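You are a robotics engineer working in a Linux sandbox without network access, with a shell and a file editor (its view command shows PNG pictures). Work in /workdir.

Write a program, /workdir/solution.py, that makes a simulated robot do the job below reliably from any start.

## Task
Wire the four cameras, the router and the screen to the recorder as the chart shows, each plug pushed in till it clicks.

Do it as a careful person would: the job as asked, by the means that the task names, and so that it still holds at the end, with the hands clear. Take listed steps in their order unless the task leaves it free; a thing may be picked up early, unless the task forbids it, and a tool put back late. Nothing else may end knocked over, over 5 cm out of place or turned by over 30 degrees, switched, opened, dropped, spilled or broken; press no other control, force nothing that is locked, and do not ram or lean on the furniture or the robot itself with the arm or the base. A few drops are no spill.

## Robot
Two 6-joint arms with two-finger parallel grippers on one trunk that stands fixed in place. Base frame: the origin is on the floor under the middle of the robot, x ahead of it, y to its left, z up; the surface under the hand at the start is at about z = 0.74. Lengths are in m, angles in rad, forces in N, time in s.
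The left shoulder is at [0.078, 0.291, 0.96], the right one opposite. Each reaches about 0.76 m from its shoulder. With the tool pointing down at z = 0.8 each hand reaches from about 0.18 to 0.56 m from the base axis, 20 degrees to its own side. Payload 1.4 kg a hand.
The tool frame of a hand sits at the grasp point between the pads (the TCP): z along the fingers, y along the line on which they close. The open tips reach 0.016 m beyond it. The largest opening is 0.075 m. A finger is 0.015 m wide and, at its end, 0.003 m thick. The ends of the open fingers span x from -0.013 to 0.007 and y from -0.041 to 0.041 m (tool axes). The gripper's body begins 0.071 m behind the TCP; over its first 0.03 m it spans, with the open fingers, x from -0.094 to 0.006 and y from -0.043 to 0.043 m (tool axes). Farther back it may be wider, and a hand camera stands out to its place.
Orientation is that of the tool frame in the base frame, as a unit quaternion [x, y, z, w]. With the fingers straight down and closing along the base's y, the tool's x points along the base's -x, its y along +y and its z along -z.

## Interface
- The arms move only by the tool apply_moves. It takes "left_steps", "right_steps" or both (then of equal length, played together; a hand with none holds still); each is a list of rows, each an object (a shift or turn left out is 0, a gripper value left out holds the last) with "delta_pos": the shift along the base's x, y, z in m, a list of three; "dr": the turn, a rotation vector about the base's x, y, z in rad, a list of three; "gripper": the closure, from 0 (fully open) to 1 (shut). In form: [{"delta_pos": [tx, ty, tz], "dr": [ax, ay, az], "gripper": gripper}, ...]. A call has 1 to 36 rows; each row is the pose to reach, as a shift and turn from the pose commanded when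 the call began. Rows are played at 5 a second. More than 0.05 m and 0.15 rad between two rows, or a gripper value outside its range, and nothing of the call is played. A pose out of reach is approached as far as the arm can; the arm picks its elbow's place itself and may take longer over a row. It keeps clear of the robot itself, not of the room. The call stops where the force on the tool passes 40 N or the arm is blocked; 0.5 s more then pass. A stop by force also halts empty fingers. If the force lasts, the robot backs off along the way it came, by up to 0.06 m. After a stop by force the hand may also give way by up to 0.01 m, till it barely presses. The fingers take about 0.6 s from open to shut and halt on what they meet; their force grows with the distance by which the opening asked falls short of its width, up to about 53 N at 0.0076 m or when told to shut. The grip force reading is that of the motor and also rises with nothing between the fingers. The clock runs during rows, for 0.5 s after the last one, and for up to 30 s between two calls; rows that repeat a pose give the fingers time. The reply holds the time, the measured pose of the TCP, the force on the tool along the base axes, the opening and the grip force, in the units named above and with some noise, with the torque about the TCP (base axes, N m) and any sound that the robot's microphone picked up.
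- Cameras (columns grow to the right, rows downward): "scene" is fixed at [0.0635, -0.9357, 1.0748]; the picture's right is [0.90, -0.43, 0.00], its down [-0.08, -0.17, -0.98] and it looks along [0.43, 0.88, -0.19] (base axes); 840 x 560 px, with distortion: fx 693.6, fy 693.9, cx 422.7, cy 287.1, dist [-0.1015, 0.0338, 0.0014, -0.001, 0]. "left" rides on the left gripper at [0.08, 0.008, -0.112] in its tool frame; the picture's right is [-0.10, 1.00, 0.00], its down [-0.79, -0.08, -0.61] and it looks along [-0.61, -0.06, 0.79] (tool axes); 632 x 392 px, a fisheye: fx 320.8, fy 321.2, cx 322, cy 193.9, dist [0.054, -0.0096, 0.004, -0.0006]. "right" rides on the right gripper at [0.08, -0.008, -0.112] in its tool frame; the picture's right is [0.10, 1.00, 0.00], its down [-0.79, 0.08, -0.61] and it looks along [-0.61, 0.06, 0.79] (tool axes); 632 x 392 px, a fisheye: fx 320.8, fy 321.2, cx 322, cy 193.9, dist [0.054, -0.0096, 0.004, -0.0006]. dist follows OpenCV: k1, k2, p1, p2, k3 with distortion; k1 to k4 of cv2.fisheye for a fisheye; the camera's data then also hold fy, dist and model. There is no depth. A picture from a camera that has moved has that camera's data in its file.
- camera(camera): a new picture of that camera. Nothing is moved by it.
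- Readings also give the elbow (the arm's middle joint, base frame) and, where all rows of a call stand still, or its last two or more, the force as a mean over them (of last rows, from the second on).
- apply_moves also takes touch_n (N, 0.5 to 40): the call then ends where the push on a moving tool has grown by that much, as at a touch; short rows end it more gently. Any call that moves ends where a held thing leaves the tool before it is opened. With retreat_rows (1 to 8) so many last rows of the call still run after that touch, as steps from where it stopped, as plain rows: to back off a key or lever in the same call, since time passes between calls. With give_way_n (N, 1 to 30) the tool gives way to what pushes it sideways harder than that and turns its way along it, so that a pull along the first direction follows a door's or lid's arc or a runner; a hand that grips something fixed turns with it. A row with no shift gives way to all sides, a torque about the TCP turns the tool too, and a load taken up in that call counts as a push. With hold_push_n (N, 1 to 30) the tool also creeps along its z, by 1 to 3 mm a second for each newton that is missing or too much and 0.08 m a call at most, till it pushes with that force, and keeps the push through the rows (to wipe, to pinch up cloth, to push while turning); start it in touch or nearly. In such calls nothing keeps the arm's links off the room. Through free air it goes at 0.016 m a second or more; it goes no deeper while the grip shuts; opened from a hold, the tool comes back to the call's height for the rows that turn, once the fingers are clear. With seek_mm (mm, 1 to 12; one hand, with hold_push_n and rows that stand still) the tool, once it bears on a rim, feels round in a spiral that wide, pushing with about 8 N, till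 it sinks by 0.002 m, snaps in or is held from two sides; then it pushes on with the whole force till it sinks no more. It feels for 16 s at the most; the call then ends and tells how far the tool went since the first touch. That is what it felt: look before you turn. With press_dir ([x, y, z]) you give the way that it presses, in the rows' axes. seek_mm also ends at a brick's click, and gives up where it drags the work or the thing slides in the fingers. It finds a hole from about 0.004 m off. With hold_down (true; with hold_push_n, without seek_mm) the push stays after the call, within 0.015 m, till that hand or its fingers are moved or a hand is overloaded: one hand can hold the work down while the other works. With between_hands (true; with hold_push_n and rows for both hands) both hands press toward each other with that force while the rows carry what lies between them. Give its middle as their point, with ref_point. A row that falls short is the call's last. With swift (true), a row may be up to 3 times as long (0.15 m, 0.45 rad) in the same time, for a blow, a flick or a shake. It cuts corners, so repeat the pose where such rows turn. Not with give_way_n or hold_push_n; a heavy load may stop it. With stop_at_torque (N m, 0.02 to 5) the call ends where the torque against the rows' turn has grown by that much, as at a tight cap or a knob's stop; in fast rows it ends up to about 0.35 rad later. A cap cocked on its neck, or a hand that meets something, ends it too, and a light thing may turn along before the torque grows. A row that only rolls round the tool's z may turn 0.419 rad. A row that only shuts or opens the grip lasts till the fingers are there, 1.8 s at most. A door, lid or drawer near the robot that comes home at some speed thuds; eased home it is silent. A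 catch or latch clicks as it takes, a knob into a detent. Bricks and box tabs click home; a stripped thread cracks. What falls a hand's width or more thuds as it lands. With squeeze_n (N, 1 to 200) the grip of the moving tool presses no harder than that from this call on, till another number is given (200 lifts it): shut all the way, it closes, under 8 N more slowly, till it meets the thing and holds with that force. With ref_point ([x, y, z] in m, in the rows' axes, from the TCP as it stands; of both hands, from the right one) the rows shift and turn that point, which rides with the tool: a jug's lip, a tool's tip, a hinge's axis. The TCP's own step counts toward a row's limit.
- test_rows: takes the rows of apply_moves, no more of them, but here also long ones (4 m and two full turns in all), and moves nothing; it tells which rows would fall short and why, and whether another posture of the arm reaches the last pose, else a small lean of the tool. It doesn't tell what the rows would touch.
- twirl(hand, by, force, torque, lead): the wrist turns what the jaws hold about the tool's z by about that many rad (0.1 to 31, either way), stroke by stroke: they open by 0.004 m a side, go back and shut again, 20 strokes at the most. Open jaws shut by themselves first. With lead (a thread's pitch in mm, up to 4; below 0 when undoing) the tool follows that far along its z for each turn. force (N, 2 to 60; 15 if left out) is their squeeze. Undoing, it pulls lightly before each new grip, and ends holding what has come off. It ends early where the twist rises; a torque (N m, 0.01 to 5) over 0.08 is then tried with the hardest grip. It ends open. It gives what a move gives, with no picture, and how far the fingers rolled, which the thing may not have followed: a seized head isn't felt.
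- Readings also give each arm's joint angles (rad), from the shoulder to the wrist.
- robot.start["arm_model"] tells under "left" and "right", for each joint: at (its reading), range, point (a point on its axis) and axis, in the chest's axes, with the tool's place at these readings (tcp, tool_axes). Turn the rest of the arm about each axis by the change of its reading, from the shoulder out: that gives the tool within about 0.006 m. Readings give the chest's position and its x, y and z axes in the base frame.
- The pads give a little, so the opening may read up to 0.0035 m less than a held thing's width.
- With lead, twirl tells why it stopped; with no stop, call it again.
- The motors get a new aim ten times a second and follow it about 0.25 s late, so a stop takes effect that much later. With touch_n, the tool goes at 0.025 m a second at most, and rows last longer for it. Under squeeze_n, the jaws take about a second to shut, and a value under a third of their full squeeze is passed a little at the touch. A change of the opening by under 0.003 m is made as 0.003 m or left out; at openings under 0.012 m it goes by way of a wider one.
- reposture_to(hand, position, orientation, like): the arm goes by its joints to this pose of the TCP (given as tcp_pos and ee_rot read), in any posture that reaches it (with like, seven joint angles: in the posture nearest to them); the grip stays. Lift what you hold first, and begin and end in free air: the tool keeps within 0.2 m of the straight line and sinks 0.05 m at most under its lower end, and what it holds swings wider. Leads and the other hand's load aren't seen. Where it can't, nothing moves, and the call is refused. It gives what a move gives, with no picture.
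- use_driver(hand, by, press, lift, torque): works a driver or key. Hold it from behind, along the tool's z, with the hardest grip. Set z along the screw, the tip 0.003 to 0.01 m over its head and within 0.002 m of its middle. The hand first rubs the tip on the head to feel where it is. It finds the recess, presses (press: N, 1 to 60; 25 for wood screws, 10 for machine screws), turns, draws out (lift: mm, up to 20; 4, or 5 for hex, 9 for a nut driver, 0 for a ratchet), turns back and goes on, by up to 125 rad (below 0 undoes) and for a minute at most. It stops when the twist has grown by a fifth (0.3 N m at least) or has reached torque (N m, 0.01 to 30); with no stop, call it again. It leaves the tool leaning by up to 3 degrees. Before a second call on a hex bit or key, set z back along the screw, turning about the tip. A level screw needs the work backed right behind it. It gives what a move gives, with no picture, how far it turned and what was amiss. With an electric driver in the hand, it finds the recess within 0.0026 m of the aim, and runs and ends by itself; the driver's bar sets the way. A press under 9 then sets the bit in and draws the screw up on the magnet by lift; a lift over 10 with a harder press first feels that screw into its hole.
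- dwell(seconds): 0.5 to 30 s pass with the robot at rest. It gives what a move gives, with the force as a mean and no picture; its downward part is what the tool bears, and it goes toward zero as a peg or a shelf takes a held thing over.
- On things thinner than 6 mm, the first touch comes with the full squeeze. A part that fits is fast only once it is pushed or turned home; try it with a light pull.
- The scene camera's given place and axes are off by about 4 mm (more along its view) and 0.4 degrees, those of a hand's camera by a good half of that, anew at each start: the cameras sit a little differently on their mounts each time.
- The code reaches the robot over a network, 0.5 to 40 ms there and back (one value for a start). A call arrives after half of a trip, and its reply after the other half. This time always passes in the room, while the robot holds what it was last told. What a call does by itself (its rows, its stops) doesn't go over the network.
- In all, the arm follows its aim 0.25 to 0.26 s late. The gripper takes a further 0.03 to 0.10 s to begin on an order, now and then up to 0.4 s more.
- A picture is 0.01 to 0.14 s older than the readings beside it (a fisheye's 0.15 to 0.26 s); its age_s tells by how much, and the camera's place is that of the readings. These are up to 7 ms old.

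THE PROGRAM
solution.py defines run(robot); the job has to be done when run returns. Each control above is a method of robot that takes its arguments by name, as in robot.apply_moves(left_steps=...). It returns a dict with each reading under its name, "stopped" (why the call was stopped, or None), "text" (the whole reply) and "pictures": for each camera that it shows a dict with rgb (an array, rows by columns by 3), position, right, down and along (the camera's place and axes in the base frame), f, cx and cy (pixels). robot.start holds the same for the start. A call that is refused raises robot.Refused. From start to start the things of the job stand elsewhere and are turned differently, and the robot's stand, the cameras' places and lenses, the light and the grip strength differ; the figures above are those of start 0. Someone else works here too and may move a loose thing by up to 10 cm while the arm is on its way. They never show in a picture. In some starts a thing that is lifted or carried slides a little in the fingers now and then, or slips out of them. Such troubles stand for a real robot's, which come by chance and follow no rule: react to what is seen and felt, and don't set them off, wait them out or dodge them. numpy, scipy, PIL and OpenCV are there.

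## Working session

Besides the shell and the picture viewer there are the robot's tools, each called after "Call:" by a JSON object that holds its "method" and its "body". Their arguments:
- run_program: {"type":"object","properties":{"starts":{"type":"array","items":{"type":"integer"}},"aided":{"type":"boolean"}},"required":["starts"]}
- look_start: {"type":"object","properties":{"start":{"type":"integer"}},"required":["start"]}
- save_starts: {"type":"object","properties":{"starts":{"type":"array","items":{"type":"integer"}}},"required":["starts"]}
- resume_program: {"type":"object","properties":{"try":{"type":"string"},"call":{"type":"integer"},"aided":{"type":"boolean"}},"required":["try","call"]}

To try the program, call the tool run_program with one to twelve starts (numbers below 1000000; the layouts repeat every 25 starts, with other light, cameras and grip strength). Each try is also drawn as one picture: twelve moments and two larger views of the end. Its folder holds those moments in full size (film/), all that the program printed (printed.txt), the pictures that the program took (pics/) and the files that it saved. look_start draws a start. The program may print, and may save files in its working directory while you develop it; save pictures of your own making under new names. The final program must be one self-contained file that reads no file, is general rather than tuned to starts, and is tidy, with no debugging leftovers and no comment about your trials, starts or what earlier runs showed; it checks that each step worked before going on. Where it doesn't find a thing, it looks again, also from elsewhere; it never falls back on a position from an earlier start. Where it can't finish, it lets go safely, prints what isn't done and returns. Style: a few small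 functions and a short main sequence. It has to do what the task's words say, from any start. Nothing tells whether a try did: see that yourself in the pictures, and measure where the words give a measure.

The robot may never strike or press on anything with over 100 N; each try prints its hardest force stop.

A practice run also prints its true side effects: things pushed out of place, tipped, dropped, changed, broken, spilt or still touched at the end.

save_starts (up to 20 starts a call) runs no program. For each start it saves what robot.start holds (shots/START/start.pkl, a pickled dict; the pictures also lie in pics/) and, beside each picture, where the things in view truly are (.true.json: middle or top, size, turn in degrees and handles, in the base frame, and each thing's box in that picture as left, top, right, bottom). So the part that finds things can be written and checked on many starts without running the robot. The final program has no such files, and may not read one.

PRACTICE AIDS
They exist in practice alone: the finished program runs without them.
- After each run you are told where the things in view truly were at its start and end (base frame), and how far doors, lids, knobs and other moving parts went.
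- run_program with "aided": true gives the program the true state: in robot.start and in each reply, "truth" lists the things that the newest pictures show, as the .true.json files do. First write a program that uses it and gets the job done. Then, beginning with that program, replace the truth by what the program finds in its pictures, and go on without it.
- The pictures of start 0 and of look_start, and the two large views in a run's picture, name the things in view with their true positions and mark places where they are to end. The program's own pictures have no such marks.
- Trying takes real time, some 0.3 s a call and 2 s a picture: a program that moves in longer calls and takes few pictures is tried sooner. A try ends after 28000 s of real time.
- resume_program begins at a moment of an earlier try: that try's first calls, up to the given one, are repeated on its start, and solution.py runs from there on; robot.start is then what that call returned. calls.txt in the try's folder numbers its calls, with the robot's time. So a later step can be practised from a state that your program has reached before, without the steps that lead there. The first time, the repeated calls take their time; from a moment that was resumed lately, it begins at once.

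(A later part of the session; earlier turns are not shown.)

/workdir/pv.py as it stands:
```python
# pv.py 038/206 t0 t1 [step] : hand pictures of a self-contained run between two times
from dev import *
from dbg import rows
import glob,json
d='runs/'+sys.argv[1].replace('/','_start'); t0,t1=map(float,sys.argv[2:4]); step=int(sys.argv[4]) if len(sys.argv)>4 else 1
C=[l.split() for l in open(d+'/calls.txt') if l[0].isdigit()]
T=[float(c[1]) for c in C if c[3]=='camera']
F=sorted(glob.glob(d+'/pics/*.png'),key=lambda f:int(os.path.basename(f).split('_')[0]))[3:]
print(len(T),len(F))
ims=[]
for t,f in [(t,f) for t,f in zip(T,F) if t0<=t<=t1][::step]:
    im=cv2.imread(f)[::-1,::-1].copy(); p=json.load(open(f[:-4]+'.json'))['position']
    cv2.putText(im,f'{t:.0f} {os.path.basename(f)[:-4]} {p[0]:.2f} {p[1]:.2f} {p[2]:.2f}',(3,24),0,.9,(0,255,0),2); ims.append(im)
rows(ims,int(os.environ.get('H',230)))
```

```bash
cd /workdir && python3 pv.py 051/228 150 500 2 && cat src/60_pick.py
```

```text
402 402
# ---------------------------------------------------------------- finding a plug

@dataclass
class Job:
    """A socket, the colour of the lead that belongs in it, and how the attempts at it have gone."""
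    colour: str
    socket: str
    attempts: int = 0
    searches: int = 0      # how often the whole table was searched without a sign of its lead
    tugs: int = 0          # how often its cord has drawn taut
    laid: bool = False     # whether its plug has been laid down to be taken anew
    in_vain: tuple = ()    # the parts, body or cord, that the last attempts gripped in vain
    hand: Arm = None       # the arm that has to take the lead, where it matters

    @property
    def shape(self):
        return shape_of(self.colour)

    @property
    def other_colours(self):
        return set(CHART) - {self.colour}

    def seen_empty(self, view):
        mouth = [(0, SOCKET_Y[self.socket], SOCKET_Z)]
        hidden = self.colour != "black" and sample(likeness(view, self.colour), view.pixels(mouth))[0] > .5
        return not hidden and any(np.allclose(mark, mouth) for mark in view.marks)

    def plug_at(self, depth):
        """The pose of a plug whose nose is this deep in the socket."""
        return Pose((depth - self.shape.nose - self.shape.half[0], SOCKET_Y[self.socket], SOCKET_Z))

    def whims(self):
        """Numbers that spread more widely with each attempt, to -1 and 1, so that other ways get their turn."""
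        chance, spread = np.random.default_rng(self.attempts), np.clip(.25 * (self.attempts - 1), 0, 1)
        while True:
            yield chance.uniform(-spread, spread)


def lead_spots(cell, colours, unseen=0.):
    """The spots of the table on which leads of these colours lie."""
    spots = np.arange(cell.near_limit, -.02, .003) + 1j * np.arange(-.54, .54, .003)[:, None]
    return spots[covered(cell.views, colours, flat(spots, .003), unseen) > .45]


def plug_beyond(cell, job, end, hidden, anchors):
    """The sighting of a plug as it would lie if its cord, coming from the anchors, ran straight on from this end."""
    spots = lead_spots(cell, [job.colour])
    detour = sum(abs(spots - anchor) for anchor in anchors)
    heading = np.angle(end - spots[(abs(abs(spots - end) - .025) + .2 * detour).argmin()])
    plug = level(flat(end + (.026 + hidden) * np.exp(1j * heading), LYING_Z), heading)
    return Sighting(plug, 0., cell.views[-1], hidden)


def cord_end(cell, job):
    """Where the lead's cord runs farthest back over the table, as the sighting of a plug somewhere beyond."""
    for _ in range(2):
        spots, anchors = lead_spots(cell, [job.colour]), cell.anchors(job.colour)
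        if not len(spots):
            job.searches += 1
            raise Setback("the lead is not in sight")
        end = spots[(spots * np.exp(1.5j * next(job.whims()))).real.argmin()]
        cell.views.sort(key=lambda view: -abs(view.pose.spot - end))  # the steepest view places a raised cord best
    hidden = sum(excess(CORD_LENGTH - .026, abs(end - anchor)) for anchor in anchors)
    return plug_beyond(cell, job, end, min(hidden, .19) if end.real > cell.near_limit + .04 else hidden, anchors)


def survey(cell, job):
    """Look over the table, from one place after another, till the loose plugs of the lead are seen."""
    wanted, goal = len(set(CHART[job.colour]) - cell.filled - cell.begun), SOCKET_Y[job.socket]
    likely = cell.last_seen[job.colour]
    spots = sorted(product((-.17, -.24, -.31), (-.32, -.19, -.06, .06, .19, .32)),
                   key=lambda spot: np.hypot(2 * (spot[0] + .06 - likely.real), spot[1] - likely.imag))
    sightings, cell.views = [], []
    for (x, y), whim in zip(spots, job.whims()):
        arm = cell.arms[bool(y + goal / 3 + .1 * (cell.busy.sign if cell.busy else 0) < 0)]
        farther = excess(cell.from_base(.3), x)
        if cell.look_from(arm, tool_pose((x + farther, y, .14), .4 * whim, max(.3 - 4 * farther, -.2))):
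            sightings = distinct(sightings + spot_plugs(cell.views[-1], job.colour))
        if sum(s.quality > .7 for s in sightings) >= wanted or (sightings and len(cell.views) > 3 + job.attempts):
            break
    cell.sightings = sightings[:wanted]
    return cell.sightings


def find_plug(cell, job):
    """Of the lead's loose plugs, the one that was laid ready or else reaches the socket without looping the lead."""
    sightings = survey(cell, job)
    if not sightings and not any(map(job.seen_empty, cell.views)) and job.attempts % 2:
        cell.begun.add(job.socket)
        raise Setback("the plug may be standing in its socket")
    if not sightings:
        return cord_end(cell, job)
    if job.laid:
        return min(sightings, key=lambda s: abs(s.pose.spot - cell.last_seen[job.colour]))
    forward = sum(s.pose.R[:, 0] for s in sightings)
    from_right = sorted(sightings, key=lambda s: np.cross(forward, s.pose.p)[2])
    return from_right[-1] if job.socket == max(CHART[job.colour], key=SOCKET_Y.get) else from_right[0]


# ---------------------------------------------------------------- taking a plug

PAD = np.array([0, 0, .012])  # the spot between the fingertips that holds a plug's middle
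TILTS = (.76, .68, .58, .45, .25, 0, -.3)


@lru_cache(None)
def grip_on(yaw=0., tilt=TILTS[0]):
    """The tool in the frame of the place that it grips."""
    return tool_pose((0, 0, 0), yaw, tilt) * Pose(-PAD)


def can_plug_in(cell, arm, grip, job, margin):
    """Whether this arm, with its tool placed so on the plug, can bring the plug home."""
    along, _, above = grip(PAD)
    if not (abs(along) < .0075 and -.0065 < above < .0045 and .3 < grip.R[0, 2] < .785 and grip.R[1, 1] > 0):
        return False
    home, before = (job.plug_at(depth) * grip for depth in (job.shape.nose, -.05))
    return cell.clearance(home, .026) > margin and min(arm.leeway(home), arm.leeway(arm.aloft(before))) > .1


def nose_is_free(grip):
    """Whether this grip leaves room for the other hand to take the plug's nose."""
    x, _, z = grip.inverse()((.021, 0, .021))  # where the other hand's open fingertip comes
    on_body = np.linalg.norm(grip(PAD)) < .018
    return on_body and x < finger_front(z) - .003 and grip.R[0, 2] > -.12 and grip.R[1, 1] > 0


def reaches_socket(cell, arm, job):
    return can_plug_in(cell, arm, grip_on(), job, 0)


def arm_for(cell, job):
    """The arm that reaches the socket; of two, the one that is at work."""
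    return max(cell.arms, key=lambda arm: (reaches_socket(cell, arm, job), arm is cell.busy))


@dataclass
class Grasp:
    arm: Arm
    opening: float
    yaw: float = 0.
    tilt: float = TILTS[0]
    place: Pose = Pose()  # where the fingers shut, in the plug's frame
    behind: float = 0.    # how far along the cord that is; zero on the plug's body
    direct: bool = False  # whether the plug can go on to its socket without being laid down
    lean: float = 0.      # roll and yaw of the hand against the lying plug, to keep off the devices;
    twist: float = 0.     # the plug comes round to the fingers as they shut

    @property
    def grip(self):
        return grip_on(self.yaw, self.tilt)

    @property
    def part(self):
        return "cord" if self.behind else "body"

    @property
    def trails(self):
        """Whether the plug is too far along the cord to be lifted, so that it can only be dragged."""
        return self.behind > .2

    @property
    def height(self):
        """How high the hand has to be for the plug to hang free."""
        return max(.025, .8 * self.behind)

    def tool(self, plug, above=0., ahead=0.):
        """The tool at the lying plug, or this far back along its way in and forward along the lead."""
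        leaning = plug * self.place * level((ahead, 0, 0), self.twist) * Pose(R=turn([self.lean, 0, 0]))
        tool, up = leaning * self.grip, leaning.R[:, 2]
        sunk = max(0, -tool(hand_points(round(self.opening, 3)))[:, 2].min())
        return tool.shifted(*(above + sunk / up[2]) * up)


def hazard(cell, job, place, width, opening):
    """How much lies where the fingertips would come down, and of other leads that they would catch between them."""
    along, across = np.linspace(-.008, .008, 9), np.arange(width / 2 + .004, opening / 2 + .006, .0015)
    beside = place([(x, side * y, .0035 - place.p[2]) for x in along for y in across for side in (-1, 1)])
    hanging = np.linspace(0, np.interp(place.p[0], (-.14, -.05), (.003, .03)) * bool(cell.filled), 3)
    swept = np.linspace(-.6, .6, 15) * opening if width < .01 else (-width / 3, 0, width / 3)
    between = place(list(product(1.4 * along, swept, .4 * width + hanging)))
    return .08 * covered(cell.views, CHART, beside).sum() \
        + min(9, .62 * covered(cell.views, job.other_colours, between).sum())


def places_to_grip(cell, job, sighting):
    """Cost, opening, place and distance behind the plug for grips on its body, and on its cord to pull it clear."""
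    body = 2 * job.shape.half[1]
    places = [(2 + 15 * length + 40 * excess(length, .2) + 60 * (.042 - opening)
               + 100 * cell.overhang((sighting.lying * place).spot), place, length, .007, opening)
              for place, length in cord_places(cell.views, job.colour, sighting) for opening in (.042, .022)]
    if sighting.quality:
        places += [((along / .008) ** 2 + 40 * (.018 - gap), Pose((along, 0, 0)), 0, body, body + gap)
                   for along in (0, -.004, .004, -.009, .009) for gap in (.018, .012, .008)]
    return [(cost + hazard(cell, job, sighting.lying * place, width, opening), opening, place, length)
            for cost, place, length, width, opening in places]


def grasps(cell, job, sighting):
    """Ways to take the plug, with their costs."""
    whims = job.whims()
    leans = dict(body=(0, -.15, .15, -.35, .35), cord=(0,))
    twists = dict(body=(0, -.15, .15, -.3, .3), cord=(0, -.5, .5))
    stances = {part: [(4 * abs(lean) + 2 * abs(twist) + .5 * next(whims), lean, twist)
                      for lean, twist in product(leans[part], twists[part])] for part in twists}
    able = [arm for arm in cell.arms if reaches_socket(cell, arm, job)]
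    for cost, opening, place, length in places_to_grip(cell, job, sighting):
        cost += next(whims)
        for arm, yaw, tilt in product([job.hand] if job.hand else cell.arms, (0, np.pi), TILTS):
            plain = Grasp(arm, opening, yaw, tilt, place, length)
            ready = can_plug_in(cell, arm, place * plain.grip, job, .004)
            plain.direct = ready or (arm in able and nose_is_free(place.shifted(.002, 0, -.003) * plain.grip))
            effort = 2 * abs(tilt - .7) if ready else (3 if plain.direct else 5) + 2 * abs(tilt - .25) + yaw / 4
            effort += 10 * job.in_vain.count(plain.part) + .3 * (arm is not cell.busy)
            effort += 60 * plain.trails * excess(abs((sighting.lying * place).spot - arm.shoulder), .4)
            for awkward, lean, twist in stances[plain.part]:
                wider = opening + .01 * abs(twist)
                yield cost + effort + awkward, replace(plain, opening=wider, lean=lean, twist=twist)


def best_grasp(cell, job, sighting):
    """The plainest way to take the plug for which there is room and reach, or None."""
    plug, best, least, hopeless = sighting.lying, None, np.inf, set()
    for cost, grasp in sorted(grasps(cell, job, sighting), key=lambda pair: pair[0]):
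        arm = grasp.arm
        kind = arm, grasp.yaw, grasp.tilt, grasp.lean, grasp.twist, round(grasp.behind / .03)
        if cost > least or kind in hopeless:
            continue
        room = min(cell.clearance(grasp.tool(plug, above), grasp.opening) for above in (0, .03, .06))
        leeway = arm.leeway_above(grasp.tool(plug)) if room > .003 else 1
        cost += 8 * excess(.2, leeway) + 100 * excess(.007, room)
        if room < -.008 or leeway < .06:
            hopeless.add(kind)
        elif room > .003 and cost < least:
            best, least = grasp, cost
    return best


def onto_lead(cell, job, sighting, grasp):
    """The sighting, moved so that the grasp meets the lead; a raised cord seems to shift from view to view."""
    shifts = lead_spots(cell, [job.colour]) - (sighting.lying * grasp.place).spot
    shift = min(shifts[abs(shifts) < .03], key=abs, default=0j)
    moved = replace(sighting, pose=sighting.pose.shifted(shift.real, shift.imag))
    return moved if cell.clearance(grasp.tool(moved.lying), grasp.opening) > .003 else sighting


def look_closely(cell, job, sighting):
    """See the plug again from right above it; returns that sighting and the way to take the plug."""
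    grasp = best_grasp(cell, job, sighting)
    if grasp is None:
        sighting = cord_end(cell, job)
        grasp = best_grasp(cell, job, sighting)
    if grasp is None:
        raise Setback("no hand can get at the plug")
    plug = sighting.lying
    above = tool_pose((*(plug * grasp.place).p[:2], .09), tool_yaw(grasp.tool(plug)), .25)
    if not any(cell.look_from(grasp.arm, pose, .06) for pose in (above, grasp.tool(plug))):
        raise Setback("the way to the plug is barred")
    again = [s for s in spot_plugs(cell.views[-1], job.colour, plug.p) if abs(s.pose.spot - plug.spot) < .018]
    closer = (again + [sighting])[0]
    better = best_grasp(cell, job, closer)
    return (closer, better) if better else (onto_lead(cell, job, sighting, grasp), grasp)


def look_last(arm, job, sighting):
    """From just above the plug, see that it is still there; returns its pose, tipped if its cord lifts its rear."""
    view, plug = arm.look(), sighting.lying
    spine = view.pixels(plug([(x, 0, 0) for x in np.linspace(-.012, .012, 9)]))
    if sample(likeness(view, job.colour), spine).mean() < .2:
        raise Setback("the plug is not where it was seen")
    fit, found = fit_plug([sighting.view, view], job.colour, plug, (.004, .004, .002, .04, .1, .1), (5, 3, 2))
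    pitch = np.clip(-fit.R[2, 0] - .05, 0, .12)
    return level(fit.p, fit.heading) * Pose(R=turn([0, pitch, 0])) if found > .45 else plug


def set_down(grasp, plug):
    """Lower the hand round the plug till the fingertips just touch the table."""
    arm, plug = grasp.arm, plug.shifted(z=-.003)
    goal = replace(grasp, opening=.008 if grasp.behind else grasp.opening).tool(plug, -.001)
    arm.move(grasp.tool(plug, .012), goal, stride=.005, free=False)
    miss = goal.p - arm.tool.p
    if np.linalg.norm(miss) > .002:
        arm.move(goal.shifted(*np.clip(miss, -.003, .003)), free=False)


def pinch_cord(arm):
    """Tell whether the shut fingers hold a cord; they meet under one that arches off the table, so try higher too."""
    for _ in range(2):
        if arm.opening < .001:
            arm.set_fingers(.016)
            arm.move(arm.tool.shifted(z=.015))
            arm.set_fingers(0)
    return arm.holds_cord


def take(cell, job, sighting):
    """Shut the fingers on the plug or its cord."""
    cell.last_seen[job.colour] = sighting.pose.spot
    sighting, grasp = look_closely(cell, job, sighting)
    arm, plug = grasp.arm, sighting.lying
    job.in_vain += (grasp.part,)
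    if not cell.travel(arm, grasp.tool(plug, .06), grasp.tool(plug, .025), opening=grasp.opening):
        raise Setback("the way to the plug is barred")
    if grasp.part == "body":
        plug = look_last(arm, job, sighting)
    set_down(grasp, plug)
    between = Pose(arm.tool.inverse()(plug(grasp.place.p)) * (1, 0, 1), grasp.grip.R.T)
    arm.set_fingers(0)
    held = Held(job, grasp, plug, between * grasp.place.inverse())
    if not (held.gripped() if grasp.part == "body" else pinch_cord(arm)):
        raise Setback("the fingers did not close on the lead alone")
    return held


def lift(cell, held):
    """Raise a plug off the table; by its cord, it is first drawn back from under what lies on it."""
    grasp, plug = held.grasp, held.taken_from
    pulls = (.05 if grasp.trails else np.clip(grasp.height, .05, .1), .05) if grasp.part == "cord" else ()
    ways = [[grasp.tool(plug, above, -pull) for above in (.012, .04)] for pull in pulls]
    free = [way for way in ways if all(cell.clearance(tool, .01) > .005 for tool in way)]
    held.arm.move(*(free[0] if free else [grasp.tool(plug, .04)]), stride=.015)
    if held.taut():
        raise Setback("a cord holds the plug down")


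class Held:
    """A plug between the fingers, and where it sits there."""

    def __init__(self, job, grasp, taken_from, in_tool):
        self.job, self.grasp, self.taken_from = job, grasp, taken_from
        self.arm, self.shape, self.views = grasp.arm, job.shape, []
        self.retreat = grasp.tool(taken_from, .01)
        self.sits_at(in_tool)

    def sits_at(self, in_tool):
        self.in_camera = self.as_gripped = self.arm.model.mount().inverse() * in_tool

    @property
    def grip(self):
        return (self.arm.model.mount() * self.in_camera).inverse()

    @property
    def nose(self):
        """The tip of the nose in the tool frame."""
        return self.grip.inverse()((self.shape.half[0] + self.shape.nose, 0, 0))

    @property
    def nose_error(self):
        """Where the tip of the nose is, from the middle of the socket's mouth."""
        return self.arm.tool(self.nose) - (0, SOCKET_Y[self.job.socket], SOCKET_Z)

    @property
    def depth(self):
        return self.nose_error[0]

    def tool_at(self, depth, aside=0., up=0.):
        """The tool's pose that puts the nose so before or into the socket."""
        return self.job.plug_at(depth).shifted(0, aside, up) * self.grip

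    def gripped(self):
        return self.arm.squeeze > 15 and .0095 < self.arm.opening < 2 * self.shape.half[1] + .004

    def check(self):
        if not self.gripped():
            raise Setback("the plug slipped out of the fingers")

    def taut(self):
        """Whether the cord holds the hand back; each time that it does, it may be pulled a little harder."""
        taut = abs(self.arm.lag * (2.2, 2.2, 2.2, 1, 1, 1)).max() > min(.14 + .04 * self.job.tugs, .3)
        self.job.tugs += taut
        return taut

    def lies_flat(self):
        return abs(self.arm.opening + .001 - 2 * self.shape.half[1]) < .0014

    def on_edge(self):
        return self.gripped() and self.arm.opening < 2 * self.shape.half[2] + .0005

    def measure(self):
        """See where the plug sits in the fingers; tell whether it was seen well."""
        plug, plainness = see_held(self.views, self.job.colour, self.as_gripped)
        seen = plainness > .35 and self.as_gripped.step_to(plug)[4] > -.25
        self.in_camera = plug if seen else self.as_gripped
        return seen

    def move_on(self, length):
        """Take the plug to sit this much farther forward, on the same line of sight."""
        sight_line = unit(self.in_camera.p)
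        shift = sight_line * length / (sight_line @ self.in_camera.R[:, 0])
        self.as_gripped = self.as_gripped.shifted(*shift)
        self.in_camera = refine_held(self.views, self.job.colour, self.in_camera.shifted(*shift))

    def slip(self, view):
        """How far the plug's rear has moved in the fingers since it was measured."""
        moves, _, scores = rear_fits([view], self.job.colour, self.in_camera, .009, [0])
        return moves[(scores - .06 * (np.linalg.norm(moves, axis=1) > .002)).argmax()]


# ---------------------------------------------------------------- carrying a plug and laying it down

def carry(cell, held, *path, leg=3):
    """Travel with a plug in short legs, and back again if a cord draws taut; tell whether it got there."""
    arm = held.arm
    angles = arm.route(path) or []
    for first in range(0, len(angles) - 1, leg):
        if not arm.glide(angles[first:first + leg + 1], free=first + leg + 1 >= len(angles)):
            raise Setback("the hand is caught")
        if held.taut():
            cell.travel(arm, held.retreat)
            raise Setback("a cord holds the plug back")
    return bool(angles)


def elbow_room(cell, job, spots, more=()):
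    """How far these spots are from other leads, from cords that hang out of sockets, from the unseen and from more."""
    taken = lead_spots(cell, job.other_colours, unseen=1.)
    hanging = [complex(x, SOCKET_Y[name]) for name in cell.filled for x in np.arange(-.11, 0, .005)]
    return cKDTree(flat(np.r_[taken, hanging, more, 0j], 0)).query(flat(spots, 0))[0]


def untidiness(cell, held, spot, heading):
    """The cost of a plug's lying so: it should be in the open, toward its socket and handy for the next grip."""
    job, was, taker = held.job, cell.last_seen[held.job.colour], arm_for(cell, held.job)
    twin = [(s.lying * Pose((-back, 0, 0))).spot for s in cell.sightings for back in (0, .03, .06)
            if abs(s.pose.spot - held.taken_from.spot) > .014]
    body = spot[:, None] + np.outer(np.exp(1j * heading), (-.03, -.015, 0, .015))
    cost = 150 * excess(.04, elbow_room(cell, job, body, twin).min(axis=1))
    cost += 25 * excess(.05, abs(spot - was)) + 4 * abs(spot - was) + .6 * abs(wrap(heading - held.taken_from.heading))
    cost += 3 * abs(spot - complex(-.14, SOCKET_Y[job.socket] + .1 * next(job.whims())))
    cost += 3 * excess(abs(wrap(heading - np.angle(spot - taker.shoulder))), .5)
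    cost += 40 * excess(cell.from_base(.35), spot.real) + 60 * excess(abs(spot - taker.shoulder), .44)
    if not cell.anchors(job.colour):
        cost += 30 * excess(TABLE_EDGE, spot.real - HALF_LEAD * np.cos(heading))
    return cost


def places_to_lay(cell, held):
    """Poses on the table for what is between the fingers, best first."""
    grasp = held.grasp
    grid = np.meshgrid(np.arange(-.25, -.075, .012), np.arange(-.35, .351, .0125), np.arange(-3, 3.1, .3))
    x, y, yaw = (values.ravel() for values in grid)
    hand = x + 1j * y - grasp.behind * np.exp(1j * yaw)
    cost = untidiness(cell, held, x + 1j * y, yaw)
    cost += 60 * excess(abs(hand - held.arm.shoulder), .44) + 300 * excess(abs(hand.real + .18), .11)
    for anchor in cell.anchors(held.job.colour):
        cost += 80 * excess(abs(hand - anchor), max(abs(held.retreat.spot - anchor), .22 if grasp.behind else .36))
        cost += 300 * excess(np.hypot(abs(hand - anchor), grasp.height - SOCKET_Z), CORD_LENGTH - grasp.behind)
    return (level(flat(hand[k], LYING_Z + .002), yaw[k]) for k in np.argsort(cost))


def way_down(cell, held):
    """Poses of the tool that lay the plug in a good place; one that was gripped on edge is rolled flat."""
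    arm, grasp, barred = held.arm, held.grasp, Counter()
    roll = held.on_edge() * (-1.) ** held.job.attempts
    for place, lean in product(places_to_lay(cell, held), (roll, -roll) if roll else (0,)):
        barred[place.heading, lean] += 1
        if barred[place.heading, lean] > 20 and barred[place.heading, lean] % 15:
            continue
        laying = Grasp(arm, .03, grasp.yaw, min(grasp.tilt, .58), lean=lean)
        way = [laying.tool(place, 0, ahead).shifted(z=z)
               for ahead, z in ((.04 if grasp.behind else -.03, grasp.height), (0, .015), (0, 0))]
        if all(cell.clearance(tool, .03) > .01 and arm.leeway_above(tool) > .1 for tool in way[::2]) and arm.route(way):
            return way
    raise Setback("there is no place to lay the plug")


def let_go(arm):
    arm.set_fingers(arm.opening + .012 if arm.opening > .009 else .034)
    arm.move(arm.tool.shifted(z=.035), stride=.012)


def lay_down(cell, held):
    """Lay the plug down where it can be taken better, after a look at that place."""
    arm = held.arm
    carry(cell, held, arm.aloft(way_down(cell, held)[0]))
    cell.views.append(arm.look())
    *way, end = way_down(cell, held)
    if not (carry(cell, held, *way) and arm.move(end, stride=.006, free=False)):
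        raise Setback("the plug could not be laid where it should")
    let_go(arm)
    cell.last_seen[held.job.colour] = end.spot + held.grasp.behind * np.exp(1j * (tool_yaw(end) - held.grasp.yaw))
    held.job.laid = True


def hoist(cell, held):
    """Bring up a plug that hangs off the table, by raising its cord as high as the plugged-in end allows.

    If the plug then hangs free, it trails after the hand on its way back; else the hand goes down along the devices.
    """
    arm, job, anchor = held.arm, held.job, cell.anchors(held.job.colour)[0]

    def swung(radius, angle):
        place = flat(anchor + 1j * radius * np.sin(angle), SOCKET_Z + radius * np.cos(angle))
        return arm.aloft(tool_pose(place, -.4 * angle, .6))

    for slack in np.arange(.12, .28, .015):
        if not arm.travel(swung(slack, 0)) or abs(arm.lag[1]) > .04:
            break
    if slack > .19 + .03 * next(job.whims()):
        arm.travel(held.retreat)
    else:
        side = np.sign(SOCKET_Y[job.socket] - anchor.imag)
        arm.travel(*[swung(slack, angle * side) for angle in (.3, .6, .9, 1.2, 1.5)])
    let_go(arm)
    cell.last_seen[job.colour] = anchor - .2
```

View /workdir/tmp/a.png

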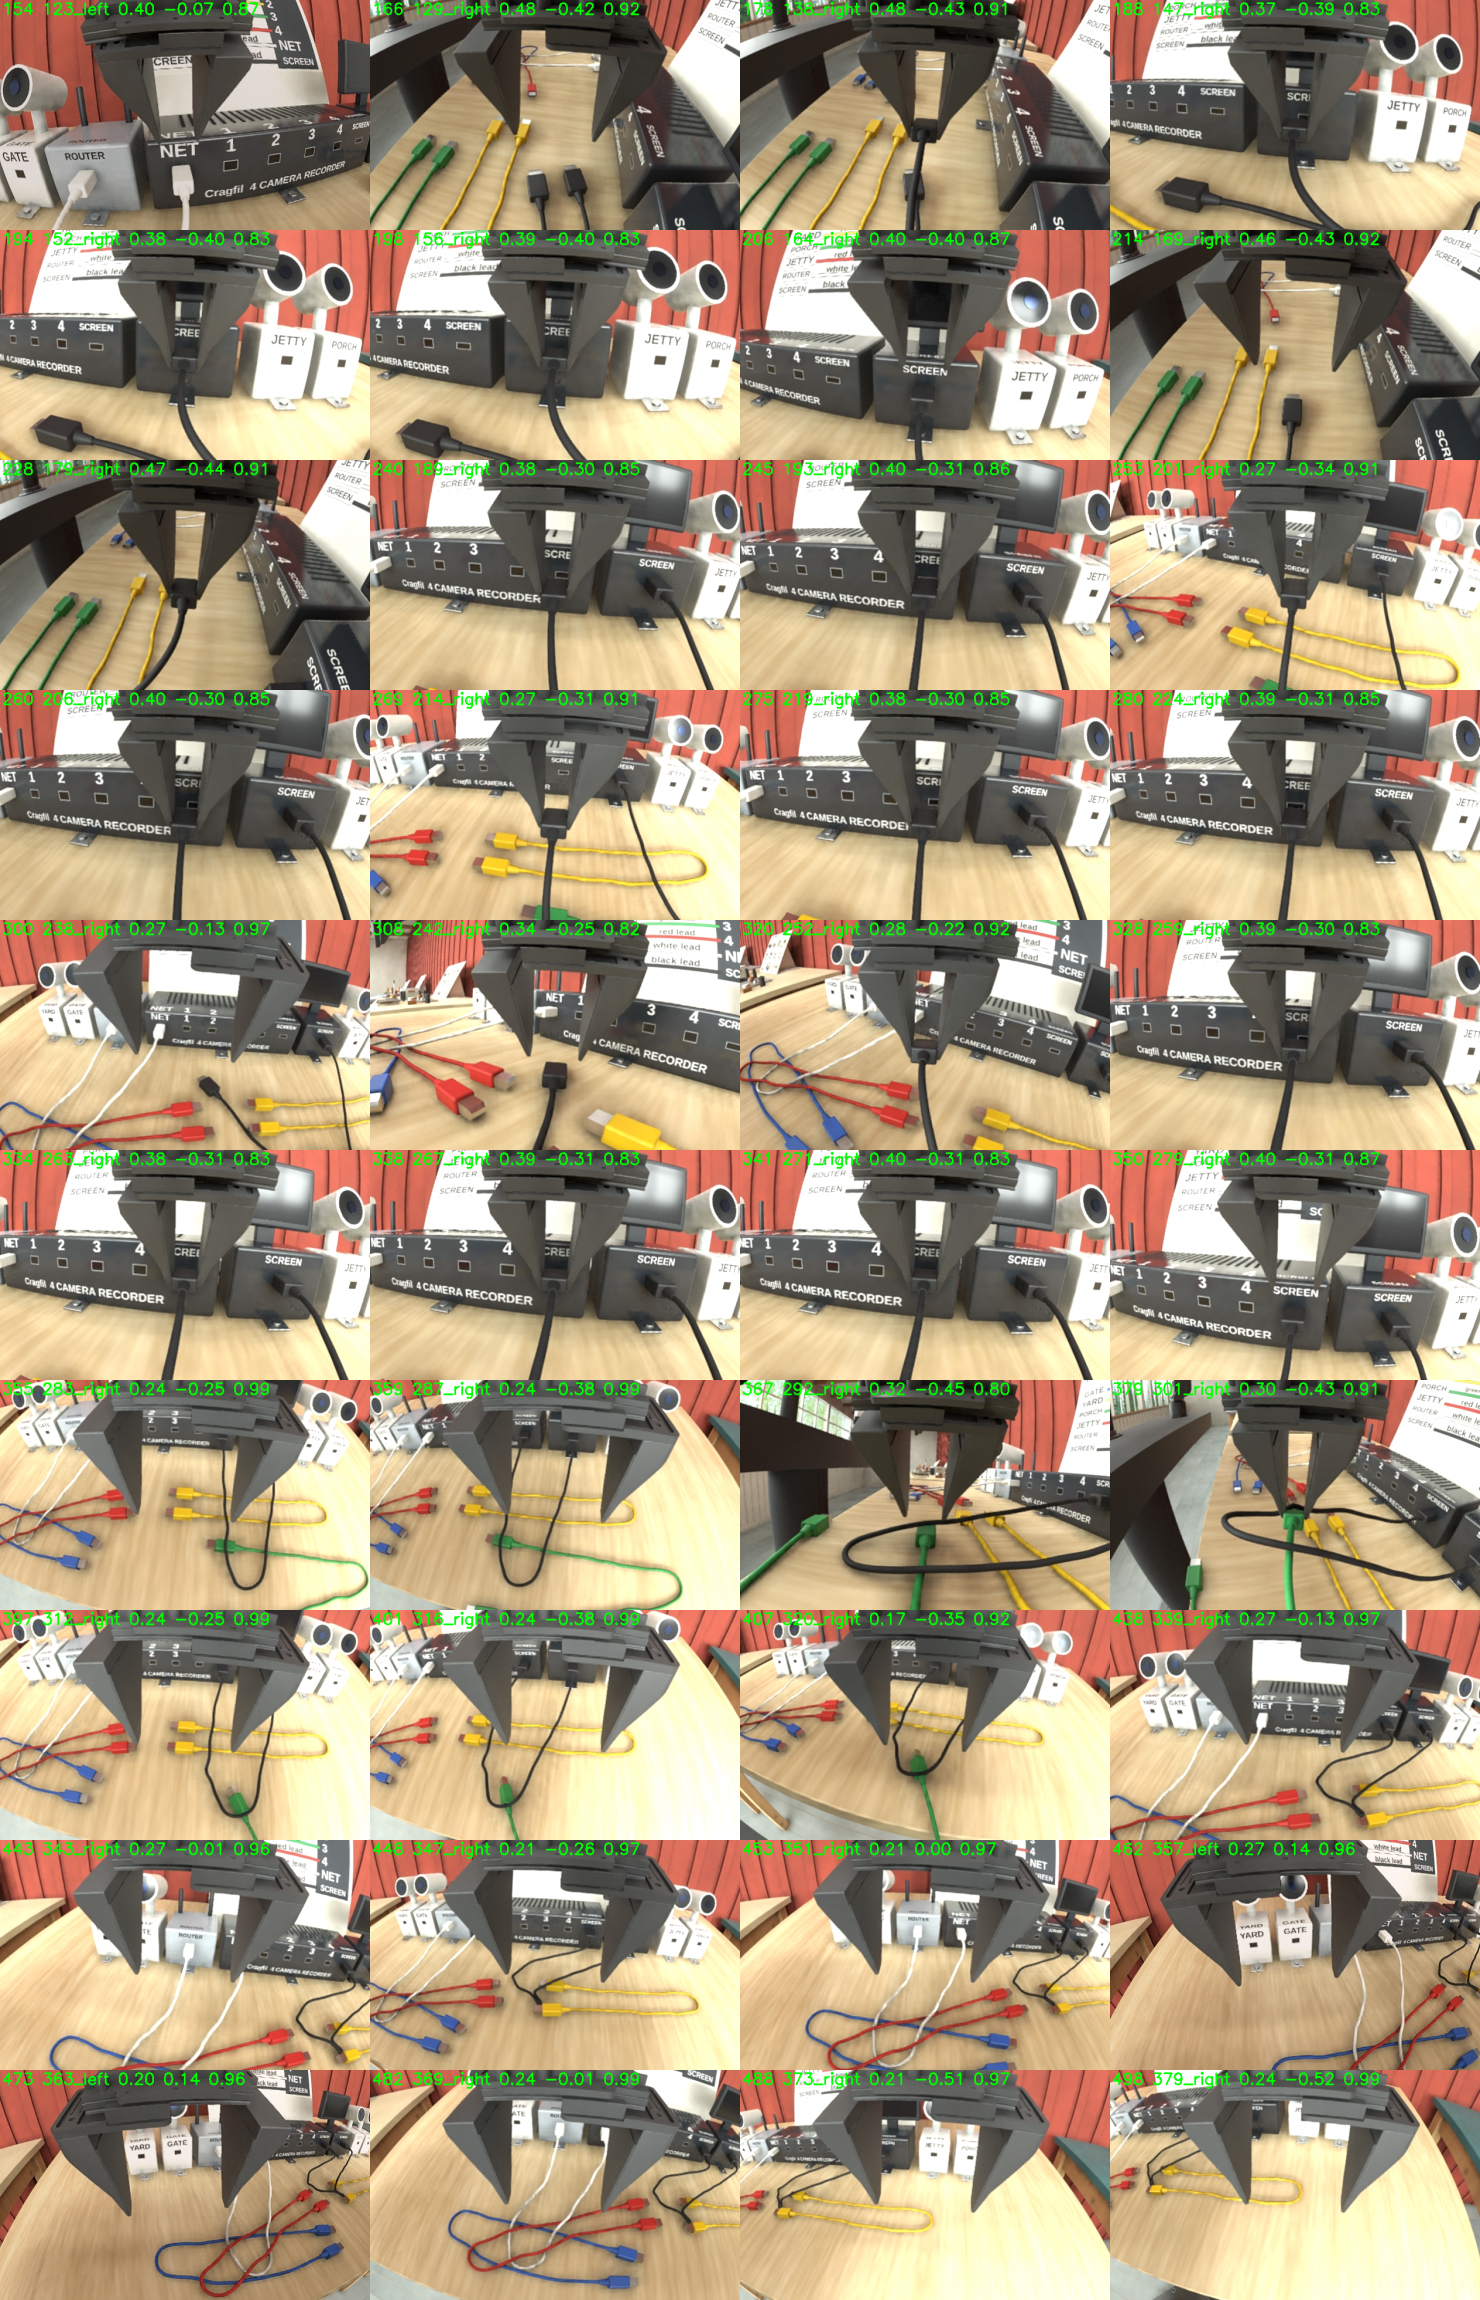

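```bash
cd /workdir && cat src/62_haul.py src/65_regrip.py src/70_insert.py src/80_main.py
```

```text
# ---------------------------------------------------------------- moving a whole lead

def find_middle(cell, job):
    """The spot of a loose lead that is farthest from its plugs, and the direction in which these lie from it."""
    sightings = survey(cell, job)
    if not sightings:
        raise Setback("its plugs are not in sight")
    x, y, _ = sightings[0].lying((-.2, 0, 0))
    cell.look_from(job.hand, tool_pose((max(x - .05, cell.from_base(.3)), y, .14), 0, .3))
    spots = lead_spots(cell, [job.colour])
    plugs = np.array([sighting.pose.spot for sighting in sightings])
    distances = abs(spots[:, None] - plugs).min(axis=1)
    if not any(abs(distances - .2) < .08):
        raise Setback("its middle is not in sight")
    middle = spots[(distances * (distances < .28)).argmax()]
    return middle, np.angle(plugs.mean() - middle)


def dangling(arm, yaw, places):
    """Poses at these spots and heights, turned as near to this yaw as the arm allows; high ones lean outward."""
    poses = [tool_pose(flat(spot, z), np.angle(spot - arm.shoulder), .15 + 1.6 * z) for spot, z in places]
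    roll = wrap(tool_yaw(poses[-1]) - yaw)
    paths = ([pose * level((0, 0, 0), np.clip(roll, -most, most)) for pose in poses] for most in (1.7, 1.3, .8))
    return next(filter(arm.route, paths), poses)


def open_spot(cell, job, arms, margin):
    """A bare spot before the recorder, within the reach of these arms and this far from the table's edge."""
    spots = (np.arange(TABLE_EDGE + margin, -.135, .01) + 1j * np.arange(-.1, .2, .01)[:, None]).ravel()
    cost = 10 * excess(.07, elbow_room(cell, job, spots)) + abs(spots + .2)
    cost += 10 * excess(cell.from_base(.29), spots.real)
    cost += 10 * sum(excess(abs(spots - arm.shoulder), .48) for arm in arms)
    return spots[cost.argmin()]


def landing(cell, job, side):
    """Where to lay a lead's middle and its plugs, which dangle and have to come down far from the table's edge.

    The arm of this side lays the plugs in a bare spot; the other arm lays the middle there.
    """
    if job.hand.sign == side:
        plugs = open_spot(cell, job, [job.hand], .13)
        return plugs + 1j * side * HALF_LEAD, plugs
    middle = open_spot(cell, job, cell.arms, .09)
    return middle, complex(max(middle.real, TABLE_EDGE + .15), middle.imag - side * HALF_LEAD)


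def take_middle(cell, job):
    """Shut the fingers on a loose lead near its middle; returns the hold and the direction of its plugs."""
    middle, heading = find_middle(cell, job)
    halves = [plug_beyond(cell, job, middle, HALF_LEAD - .026, [middle + side * np.exp(1j * heading)])
              for side in (1j, -1j)]
    costs = [min([place[0] for place in places_to_grip(cell, job, half)], default=np.inf) for half in halves]
    return take(cell, job, halves[np.argmin(costs)]), heading


def haul(cell, job, side):
    """Lift a loose lead by its middle till it hangs free, and lay it on top of the others, middle to this side."""
    arm = job.hand
    held, heading = take_middle(cell, job)
    middle, plugs = landing(cell, job, side)
    yaw, height = tool_yaw(arm.tool), min(held.grasp.behind + .05, .36)
    out = complex(max(-.17, cell.from_base(.3)), arm.tool.p[1] - .1 * np.sin(heading))
    if not carry(cell, held, *dangling(arm, yaw, [(out, .1), (out, height)]), leg=1):
        raise Setback("the lead could not be lifted")
    if not arm.holds_cord:
        raise Setback("the lead slipped out of the fingers")
    arc = [(1, height), (.92, .25), (.6, .21), (.24, .13), (.06, .06), (0, .025)]
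    way = dangling(arm, yaw - side * np.pi / 2 - heading, [(middle + share * (plugs - middle), z) for share, z in arc])
    if not (carry(cell, held, way[0]) and arm.rest(4) and carry(cell, held, *way)):
        raise Setback("the lead could not be laid where it should")
    let_go(arm)
    cell.last_seen[job.colour] = plugs


# ---------------------------------------------------------------- taking a plug anew, with the other hand's help

LOOSE = .036  # an opening in which a plug can be turned


def end_on(helper, roll, back=0.):
    """The helper's tool in the frame of a plug whose nose it holds; without roll it holds the narrow sides."""
    return Pose(R=turn([roll * helper.sign, 0, 0])) * tool_pose((.032 + back, 0, 0), np.pi, np.pi / 2)


def meeting_place(cell, held, helper):
    """A pose for the plug, near where it lay, in which both hands reach it with room to spare; or None."""
    arm = held.arm
    across = turn([0, 0, helper.sign * np.pi / 2]) @ turn([0, -.4, 0])
    plugs = [arm.model.bench().inverse() * Pose((x, arm.sign * y, .87), across)
             for x in (.31, .35, .39) for y in (-.1, -.05, 0, .05, .1, .15)]
    grips = [(arm, held.grip), (arm, grip_on())]
    grips += [(helper, end_on(helper, roll, back)) for roll in (0, np.pi / 2) for back in (0, .06)]
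    for plug in sorted(plugs, key=lambda plug: abs(plug.spot - held.taken_from.spot) + 2 * excess(-.19, plug.p[0])):
        if all(cell.clearance(plug * grip, LOOSE) > .02 and hand.leeway(plug * grip) > .2 for hand, grip in grips):
            return plug
    return None


def hold_nose(helper, plug, roll):
    """Let the helper take the nose of a plug in this pose; tell whether it has it."""
    far, near, round_tip, goal = (plug * end_on(helper, roll, back) for back in (.06, .03, .005, 0))
    if not helper.travel(far, near, opening=LOOSE):
        return False
    helper.look()
    helper.creep(round_tip, near.p - round_tip.p)
    helper.set_fingers(.02)
    helper.move(goal, free=False)
    helper.set_fingers(0)
    return helper.opening > .002


def grip_anew(held, plug):
    """Shut the fingers on a plug that the helper holds in about this pose."""
    arm = held.arm
    view = arm.look()
    camera = arm.model.camera()
    seen, plainness = see_held([view], held.job.colour, camera.inverse() * plug, .008)
    goal = Pose(camera(seen.p) if plainness > .3 else plug.p, plug.R) * grip_on()
    arm.creep(goal, -.008 * goal.R[:, 2])
    arm.set_fingers(0)
    held.grasp = Grasp(arm, LOOSE)
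    held.sits_at(grip_on().inverse())


def regrip(cell, held):
    """Have the other hand hold the plug and roll it flat, to take it better; tell whether that was done."""
    arm, helper = held.arm, cell.arms[held.arm.sign > 0]
    place = nose_is_free(held.grip) and meeting_place(cell, held, helper)
    if not (place and carry(cell, held, place * held.grip)):
        return False
    held.check()
    arm.look()
    plug = arm.tool * held.grip.inverse()
    try:
        if not hold_nose(helper, plug, np.pi / 2 if held.lies_flat() or held.on_edge() else np.pi / 4):
            return False
        arm.set_fingers(LOOSE)
        arm.move(plug * grip_on())
        likely = 0 if helper.opening > 2 * held.shape.nose_top + .001 else np.pi / 2
        for roll in (likely, np.pi / 2 - likely, likely, np.pi / 4):
            arm.set_fingers(LOOSE)
            helper.move(plug * end_on(helper, roll))
            grip_anew(held, plug)
            if held.lies_flat():
                return True
        held.check()
        return False
    finally:
        helper.set_fingers(.026)
        helper.move(helper.tool * Pose((0, 0, -.06)))
        helper.park()


# ---------------------------------------------------------------- plugging in

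def inspect(cell, held):
    """See the plug against two patches of the table; tell whether it sits well in the fingers."""
    if not held.lies_flat():
        return False
    arm, held.views = held.arm, []
    (x, y, _), yaw = arm.tool.p, tool_yaw(arm.tool)
    for z, tilt, swing in ((.085, .3, 0), (.1, .4, .25)):
        heading = yaw - np.copysign(swing, yaw)
        pose = tool_pose((min(x, -.05 - .12 * np.cos(heading)), y, z), heading, tilt)
        if not carry(cell, held, arm.aloft(pose)):
            carry(cell, held, arm.aloft(Pose(pose.p, arm.tool.R)))
        held.check()
        held.views.append(arm.look())
    return held.measure() and can_plug_in(cell, arm, held.grip, held.job, -.001)


def feed(held, offset, depth, force):
    """Bring the nose straight forward to this depth, or lightly against what it meets on the way."""
    arm, error = held.arm, held.nose_error
    goals = [arm.tool.shifted(*(x, *offset) - error) for x in np.linspace(error[0], depth, 10)[1:]]
    aims = [arm.aim + arm.angles(goal) - arm.model.q for goal in goals]
    arm.play(aims + [aims[-1] + share * force * arm.strain(held.nose) for share in (.5, 1, 1)])
    held.check()


def feel_front(held, aside):
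    """Touch the device beside the socket, to learn how far the nose stands out; tell whether it was felt."""
    feed(held, (aside, 0), .008, 2)
    held.arm.look()
    depth = held.depth
    if abs(depth) < .01:
        held.move_on(-depth)
    return abs(depth) < .01


def line_up(held, offset):
    """Bring the nose to just before the socket's mouth; tell whether it is there and the plug sits as it did."""
    for _ in range(4):
        held.arm.creep(held.tool_at(-.004, *offset), (-.016, 0, 0))
        held.check()
        if np.linalg.norm(held.slip(held.arm.look())) > .0013:
            return False
        if all(abs(held.nose_error[1:] - offset) < (.0006, .001)):
            break
    return all(abs(held.nose_error[1:] - offset) < .003)


def enter(held, offset):
    """Feed the nose in; if too high, it slides down the front into the socket.  Tell whether it may be in."""
    feed(held, offset, .01, 2)
    depth, _, height = held.nose_error
    return depth > .001 and -.004 < height < .006


def square_up(held):
    """With the nose in the socket, take the plug to lie on the line from its rear face to the socket's middle."""
    held.check()
    held.in_camera = held.in_camera.shifted(*held.slip(held.arm.look()))
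    pitch = held.nose_error[2] / (2 * held.shape.half[0] + held.shape.nose)
    held.in_camera = tipped(held.in_camera, held.shape, .7 * pitch)
    return abs(pitch) < .15


def rocked(held, plug, angle):
    """Poses of the tool that rock the plug once about its nose, up and down and a little from side to side."""
    nose = Pose((held.shape.half[0] + held.shape.nose, 0, 0))
    phases = np.linspace(0, 2 * np.pi, 11 if angle else 5)[1:]
    turns = [Pose(R=turn([0, angle * np.sin(phase), angle / 2 * np.sin(2 * phase)])) for phase in phases]
    return [plug * nose * rock * nose.inverse() * held.grip for rock in turns]


def press_home(cell, held):
    """Push ever harder till the plug clicks or goes no deeper; tell whether it is home."""
    arm, clicks, force = held.arm, held.arm.clicks, 2
    pushes = (6, 0), (10, 0), (13, 0), (16, 0), (16, .03), (19, .03), (22, .04), (24, .02)
    for harder, rock in pushes:
        if arm.clicks > clicks or not square_up(held):
            break
        force = harder * arm.push(rocked(held, held.job.plug_at(held.depth + .002), rock), held.nose, force, harder)
        if not force or (force >= 10 and held.depth < .001):
            break
    arm.push([arm.tool] * 5, held.nose, force, 0)
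    if arm.clicks > clicks and held.depth > .005:
        cell.pops_at_click[held.job.socket] = cell.pops
        return True
    return force == pushes[-1][0] and held.depth > held.shape.nose - .003


def draw_out(held):
    """Draw the nose straight back from the socket."""
    for force in (0, -4):
        depths = np.linspace(max(held.depth, -.014), -.014, 6)
        held.arm.push([held.tool_at(depth) for depth in depths], held.nose, 0, force)
        if held.depth < -.003:
            break
    held.arm.push([held.arm.tool] * 3, held.nose, 0, 0)
    held.check()
    if held.depth > -.003:
        raise Setback("the plug sticks in the socket")


def leave_home(cell, held):
    """Let go of a plug that is home, and see that it stays."""
    let_go(held.arm)
    cell.begun.discard(held.job.socket)
    if held.job.seen_empty(held.arm.look()):
        raise Setback("the plug came out again")
    cell.filled.add(held.job.socket)


def plug_in(cell, held):
    """Carry the plug to its socket, push it home and let go; tell whether that was done."""
    socket = held.job.socket
    aside = -np.copysign(.009, SOCKET_Y[socket])
    for offset in ((0, .001), (0, .0025), (0, -.0005)):
        if not (inspect(cell, held) or (regrip(cell, held) and inspect(cell, held))):
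            return False
        if not carry(cell, held, held.tool_at(-.028, aside), held.tool_at(-.012, aside)):
            continue
        held.arm.look()
        if feel_front(held, aside) and line_up(held, offset):
            cell.begun.add(socket)
            if enter(held, offset) and press_home(cell, held):
                leave_home(cell, held)
                return True
        draw_out(held)
        cell.begun.discard(socket)
    return False


def press_again(cell, job):
    """Grip a plug that stands in its socket and push it straight home."""
    grasp = Grasp(arm_for(cell, job), .034)
    arm, plug = grasp.arm, job.plug_at(job.shape.nose - .002)
    if not cell.travel(arm, grasp.tool(plug, .025), opening=grasp.opening):
        raise Setback("the way to the socket is barred")
    arm.look()
    arm.creep(grasp.tool(plug, -.001), (0, 0, .01))
    arm.set_fingers(0)
    held = Held(job, grasp, plug, grasp.grip.inverse())
    if not held.gripped():
        cell.begun.discard(job.socket)
        raise Setback("no plug stands in the socket")
    for first, last in pairwise((0, 8, 14, 18, 21, 0)):
        arm.push([arm.tool] * 5, held.nose, first, last)
    leave_home(cell, held)



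# ---------------------------------------------------------------- the job

PATIENCE = 5000  # seconds after which no more attempts are begun


def release(cell):
    """After a setback, lower and let go whatever is between the fingers."""
    arm = cell.busy
    if arm and arm.squeeze > 15:
        low = Pose((*arm.tool.p[:2], .04), arm.tool.R)
        if arm.opening > .001 and arm.tool.p[2] > .07 and cell.clearance(low, .03) > .005:
            arm.move(low, stride=.015)
        let_go(arm)


def attempt(cell, job):
    """Plug a loose end of the lead in, or at least lay it where it can be taken better."""
    held = take(cell, job, find_plug(cell, job))
    lift(cell, held)
    if held.grasp.trails and cell.anchors(job.colour):
        hoist(cell, held)
    elif not (held.grasp.direct and held.gripped() and plug_in(cell, held)):
        lay_down(cell, held)
    job.in_vain = ()


def succeeds(step, cell, job, *more):
    """Take a step of a job; tell whether it went without a setback."""
    try:
        step(cell, job, *more)
        return True
    except Setback as setback:
        print(f"{job.colour} lead to {job.socket}: {setback}")
        release(cell)
        return False
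    finally:
        job.attempts += 1


def bring_across(cell, job):
    """Move a lead from under the others to the side of its socket; each arm takes it half of the way."""
    side = np.sign(SOCKET_Y[job.socket])
    cell.astray.discard(job.colour)
    for arm in sorted(cell.arms, key=lambda arm: arm.sign == side):
        leg = replace(job, hand=arm)
        if not any(succeeds(haul, cell, leg, side) for _ in range(5)):
            return


def connect(cell, job):
    """Work at a socket for a few attempts; tell whether its plug is home without a lead having been moved."""
    undisturbed = True
    for _ in range(7):
        if job.socket in cell.filled or job.searches > 3 or max(arm.clock for arm in cell.arms) > PATIENCE:
            break
        undisturbed &= job.socket in cell.begun
        succeeds(press_again if job.socket in cell.begun else attempt, cell, job)
    return undisturbed and job.socket in cell.filled


def note_leads(cell):
    """Note about where the plugs of each lead lie, and which leads lie on the side away from their device."""
    for colour, (device, _) in CHART.items():
        plugs = [s.lying for view in cell.views for s in spot_plugs(view, colour) if s.quality > .62]
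        ends = [plug([(0, 0, 0), (-HALF_LEAD, 0, 0)]) for plug in plugs or [Pose((-.25, 0, 0))]]
        cell.last_seen[colour], middle = np.median(ends, axis=0) @ (1, 1j, 0)
        if middle.imag * SOCKET_Y[device] < 0:
            cell.astray.add(colour)


def surely_home(cell, job):
    """Whether the plug was heard to click and is not seen to stand out, or else is plainly seen fully in."""
    home, clicked = job.plug_at(job.shape.nose), cell.pops_at_click.get(job.socket) == cell.pops
    near = [view for view in cell.views if len(view.marks) > 3 and abs(view.pose.p[1] - home.p[1]) < .2]
    if not near or any(map(job.seen_empty, near)):
        return False
    plug, found = fit_plug(near, job.colour, home, (.003, .0005, .0005, .02, .02, .02), (3, 2, 2))
    return home.p[0] - plug.p[0] < (.0025 if clicked else .001) if found > .4 else clicked


def check_seats(cell, jobs):
    """Look along the row of devices; a plug that is not seen to be fully in has to be pressed again."""
    cell.views = []
    for y in (.39, .28, .17, .06, -.06, -.17, -.28, -.39):
        cell.look_from(cell.arms[y < 0], tool_pose((-.13, y, .13), 0, .5))
    doubtful = {job.socket for job in jobs if job.socket in cell.filled and not surely_home(cell, job)}
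    cell.filled -= doubtful
    cell.begun |= doubtful


def wire(cell):
    """Wire lead after lead; then check the plugs and make up for what is missing."""
    jobs = [Job(colour, socket) for colour in ORDER for socket in CHART[colour]]
    for job in jobs:
        if job.colour in cell.astray:
            bring_across(cell, job)
        connect(cell, job)
    for _ in range(8):
        check_seats(cell, jobs)
        if all([connect(cell, job) for job in jobs]):
            break


def run(robot):
    cell = Cell(robot)
    for arm in cell.arms:
        arm.move(parked(arm))
    if all(find_devices(cell, arm) for arm in cell.arms):
        note_leads(cell)
        wire(cell)
        cell.park()
    for socket in sorted(set(SOCKET_Y) - cell.filled):
        print(f"not done: no plug is home in {socket}")
```

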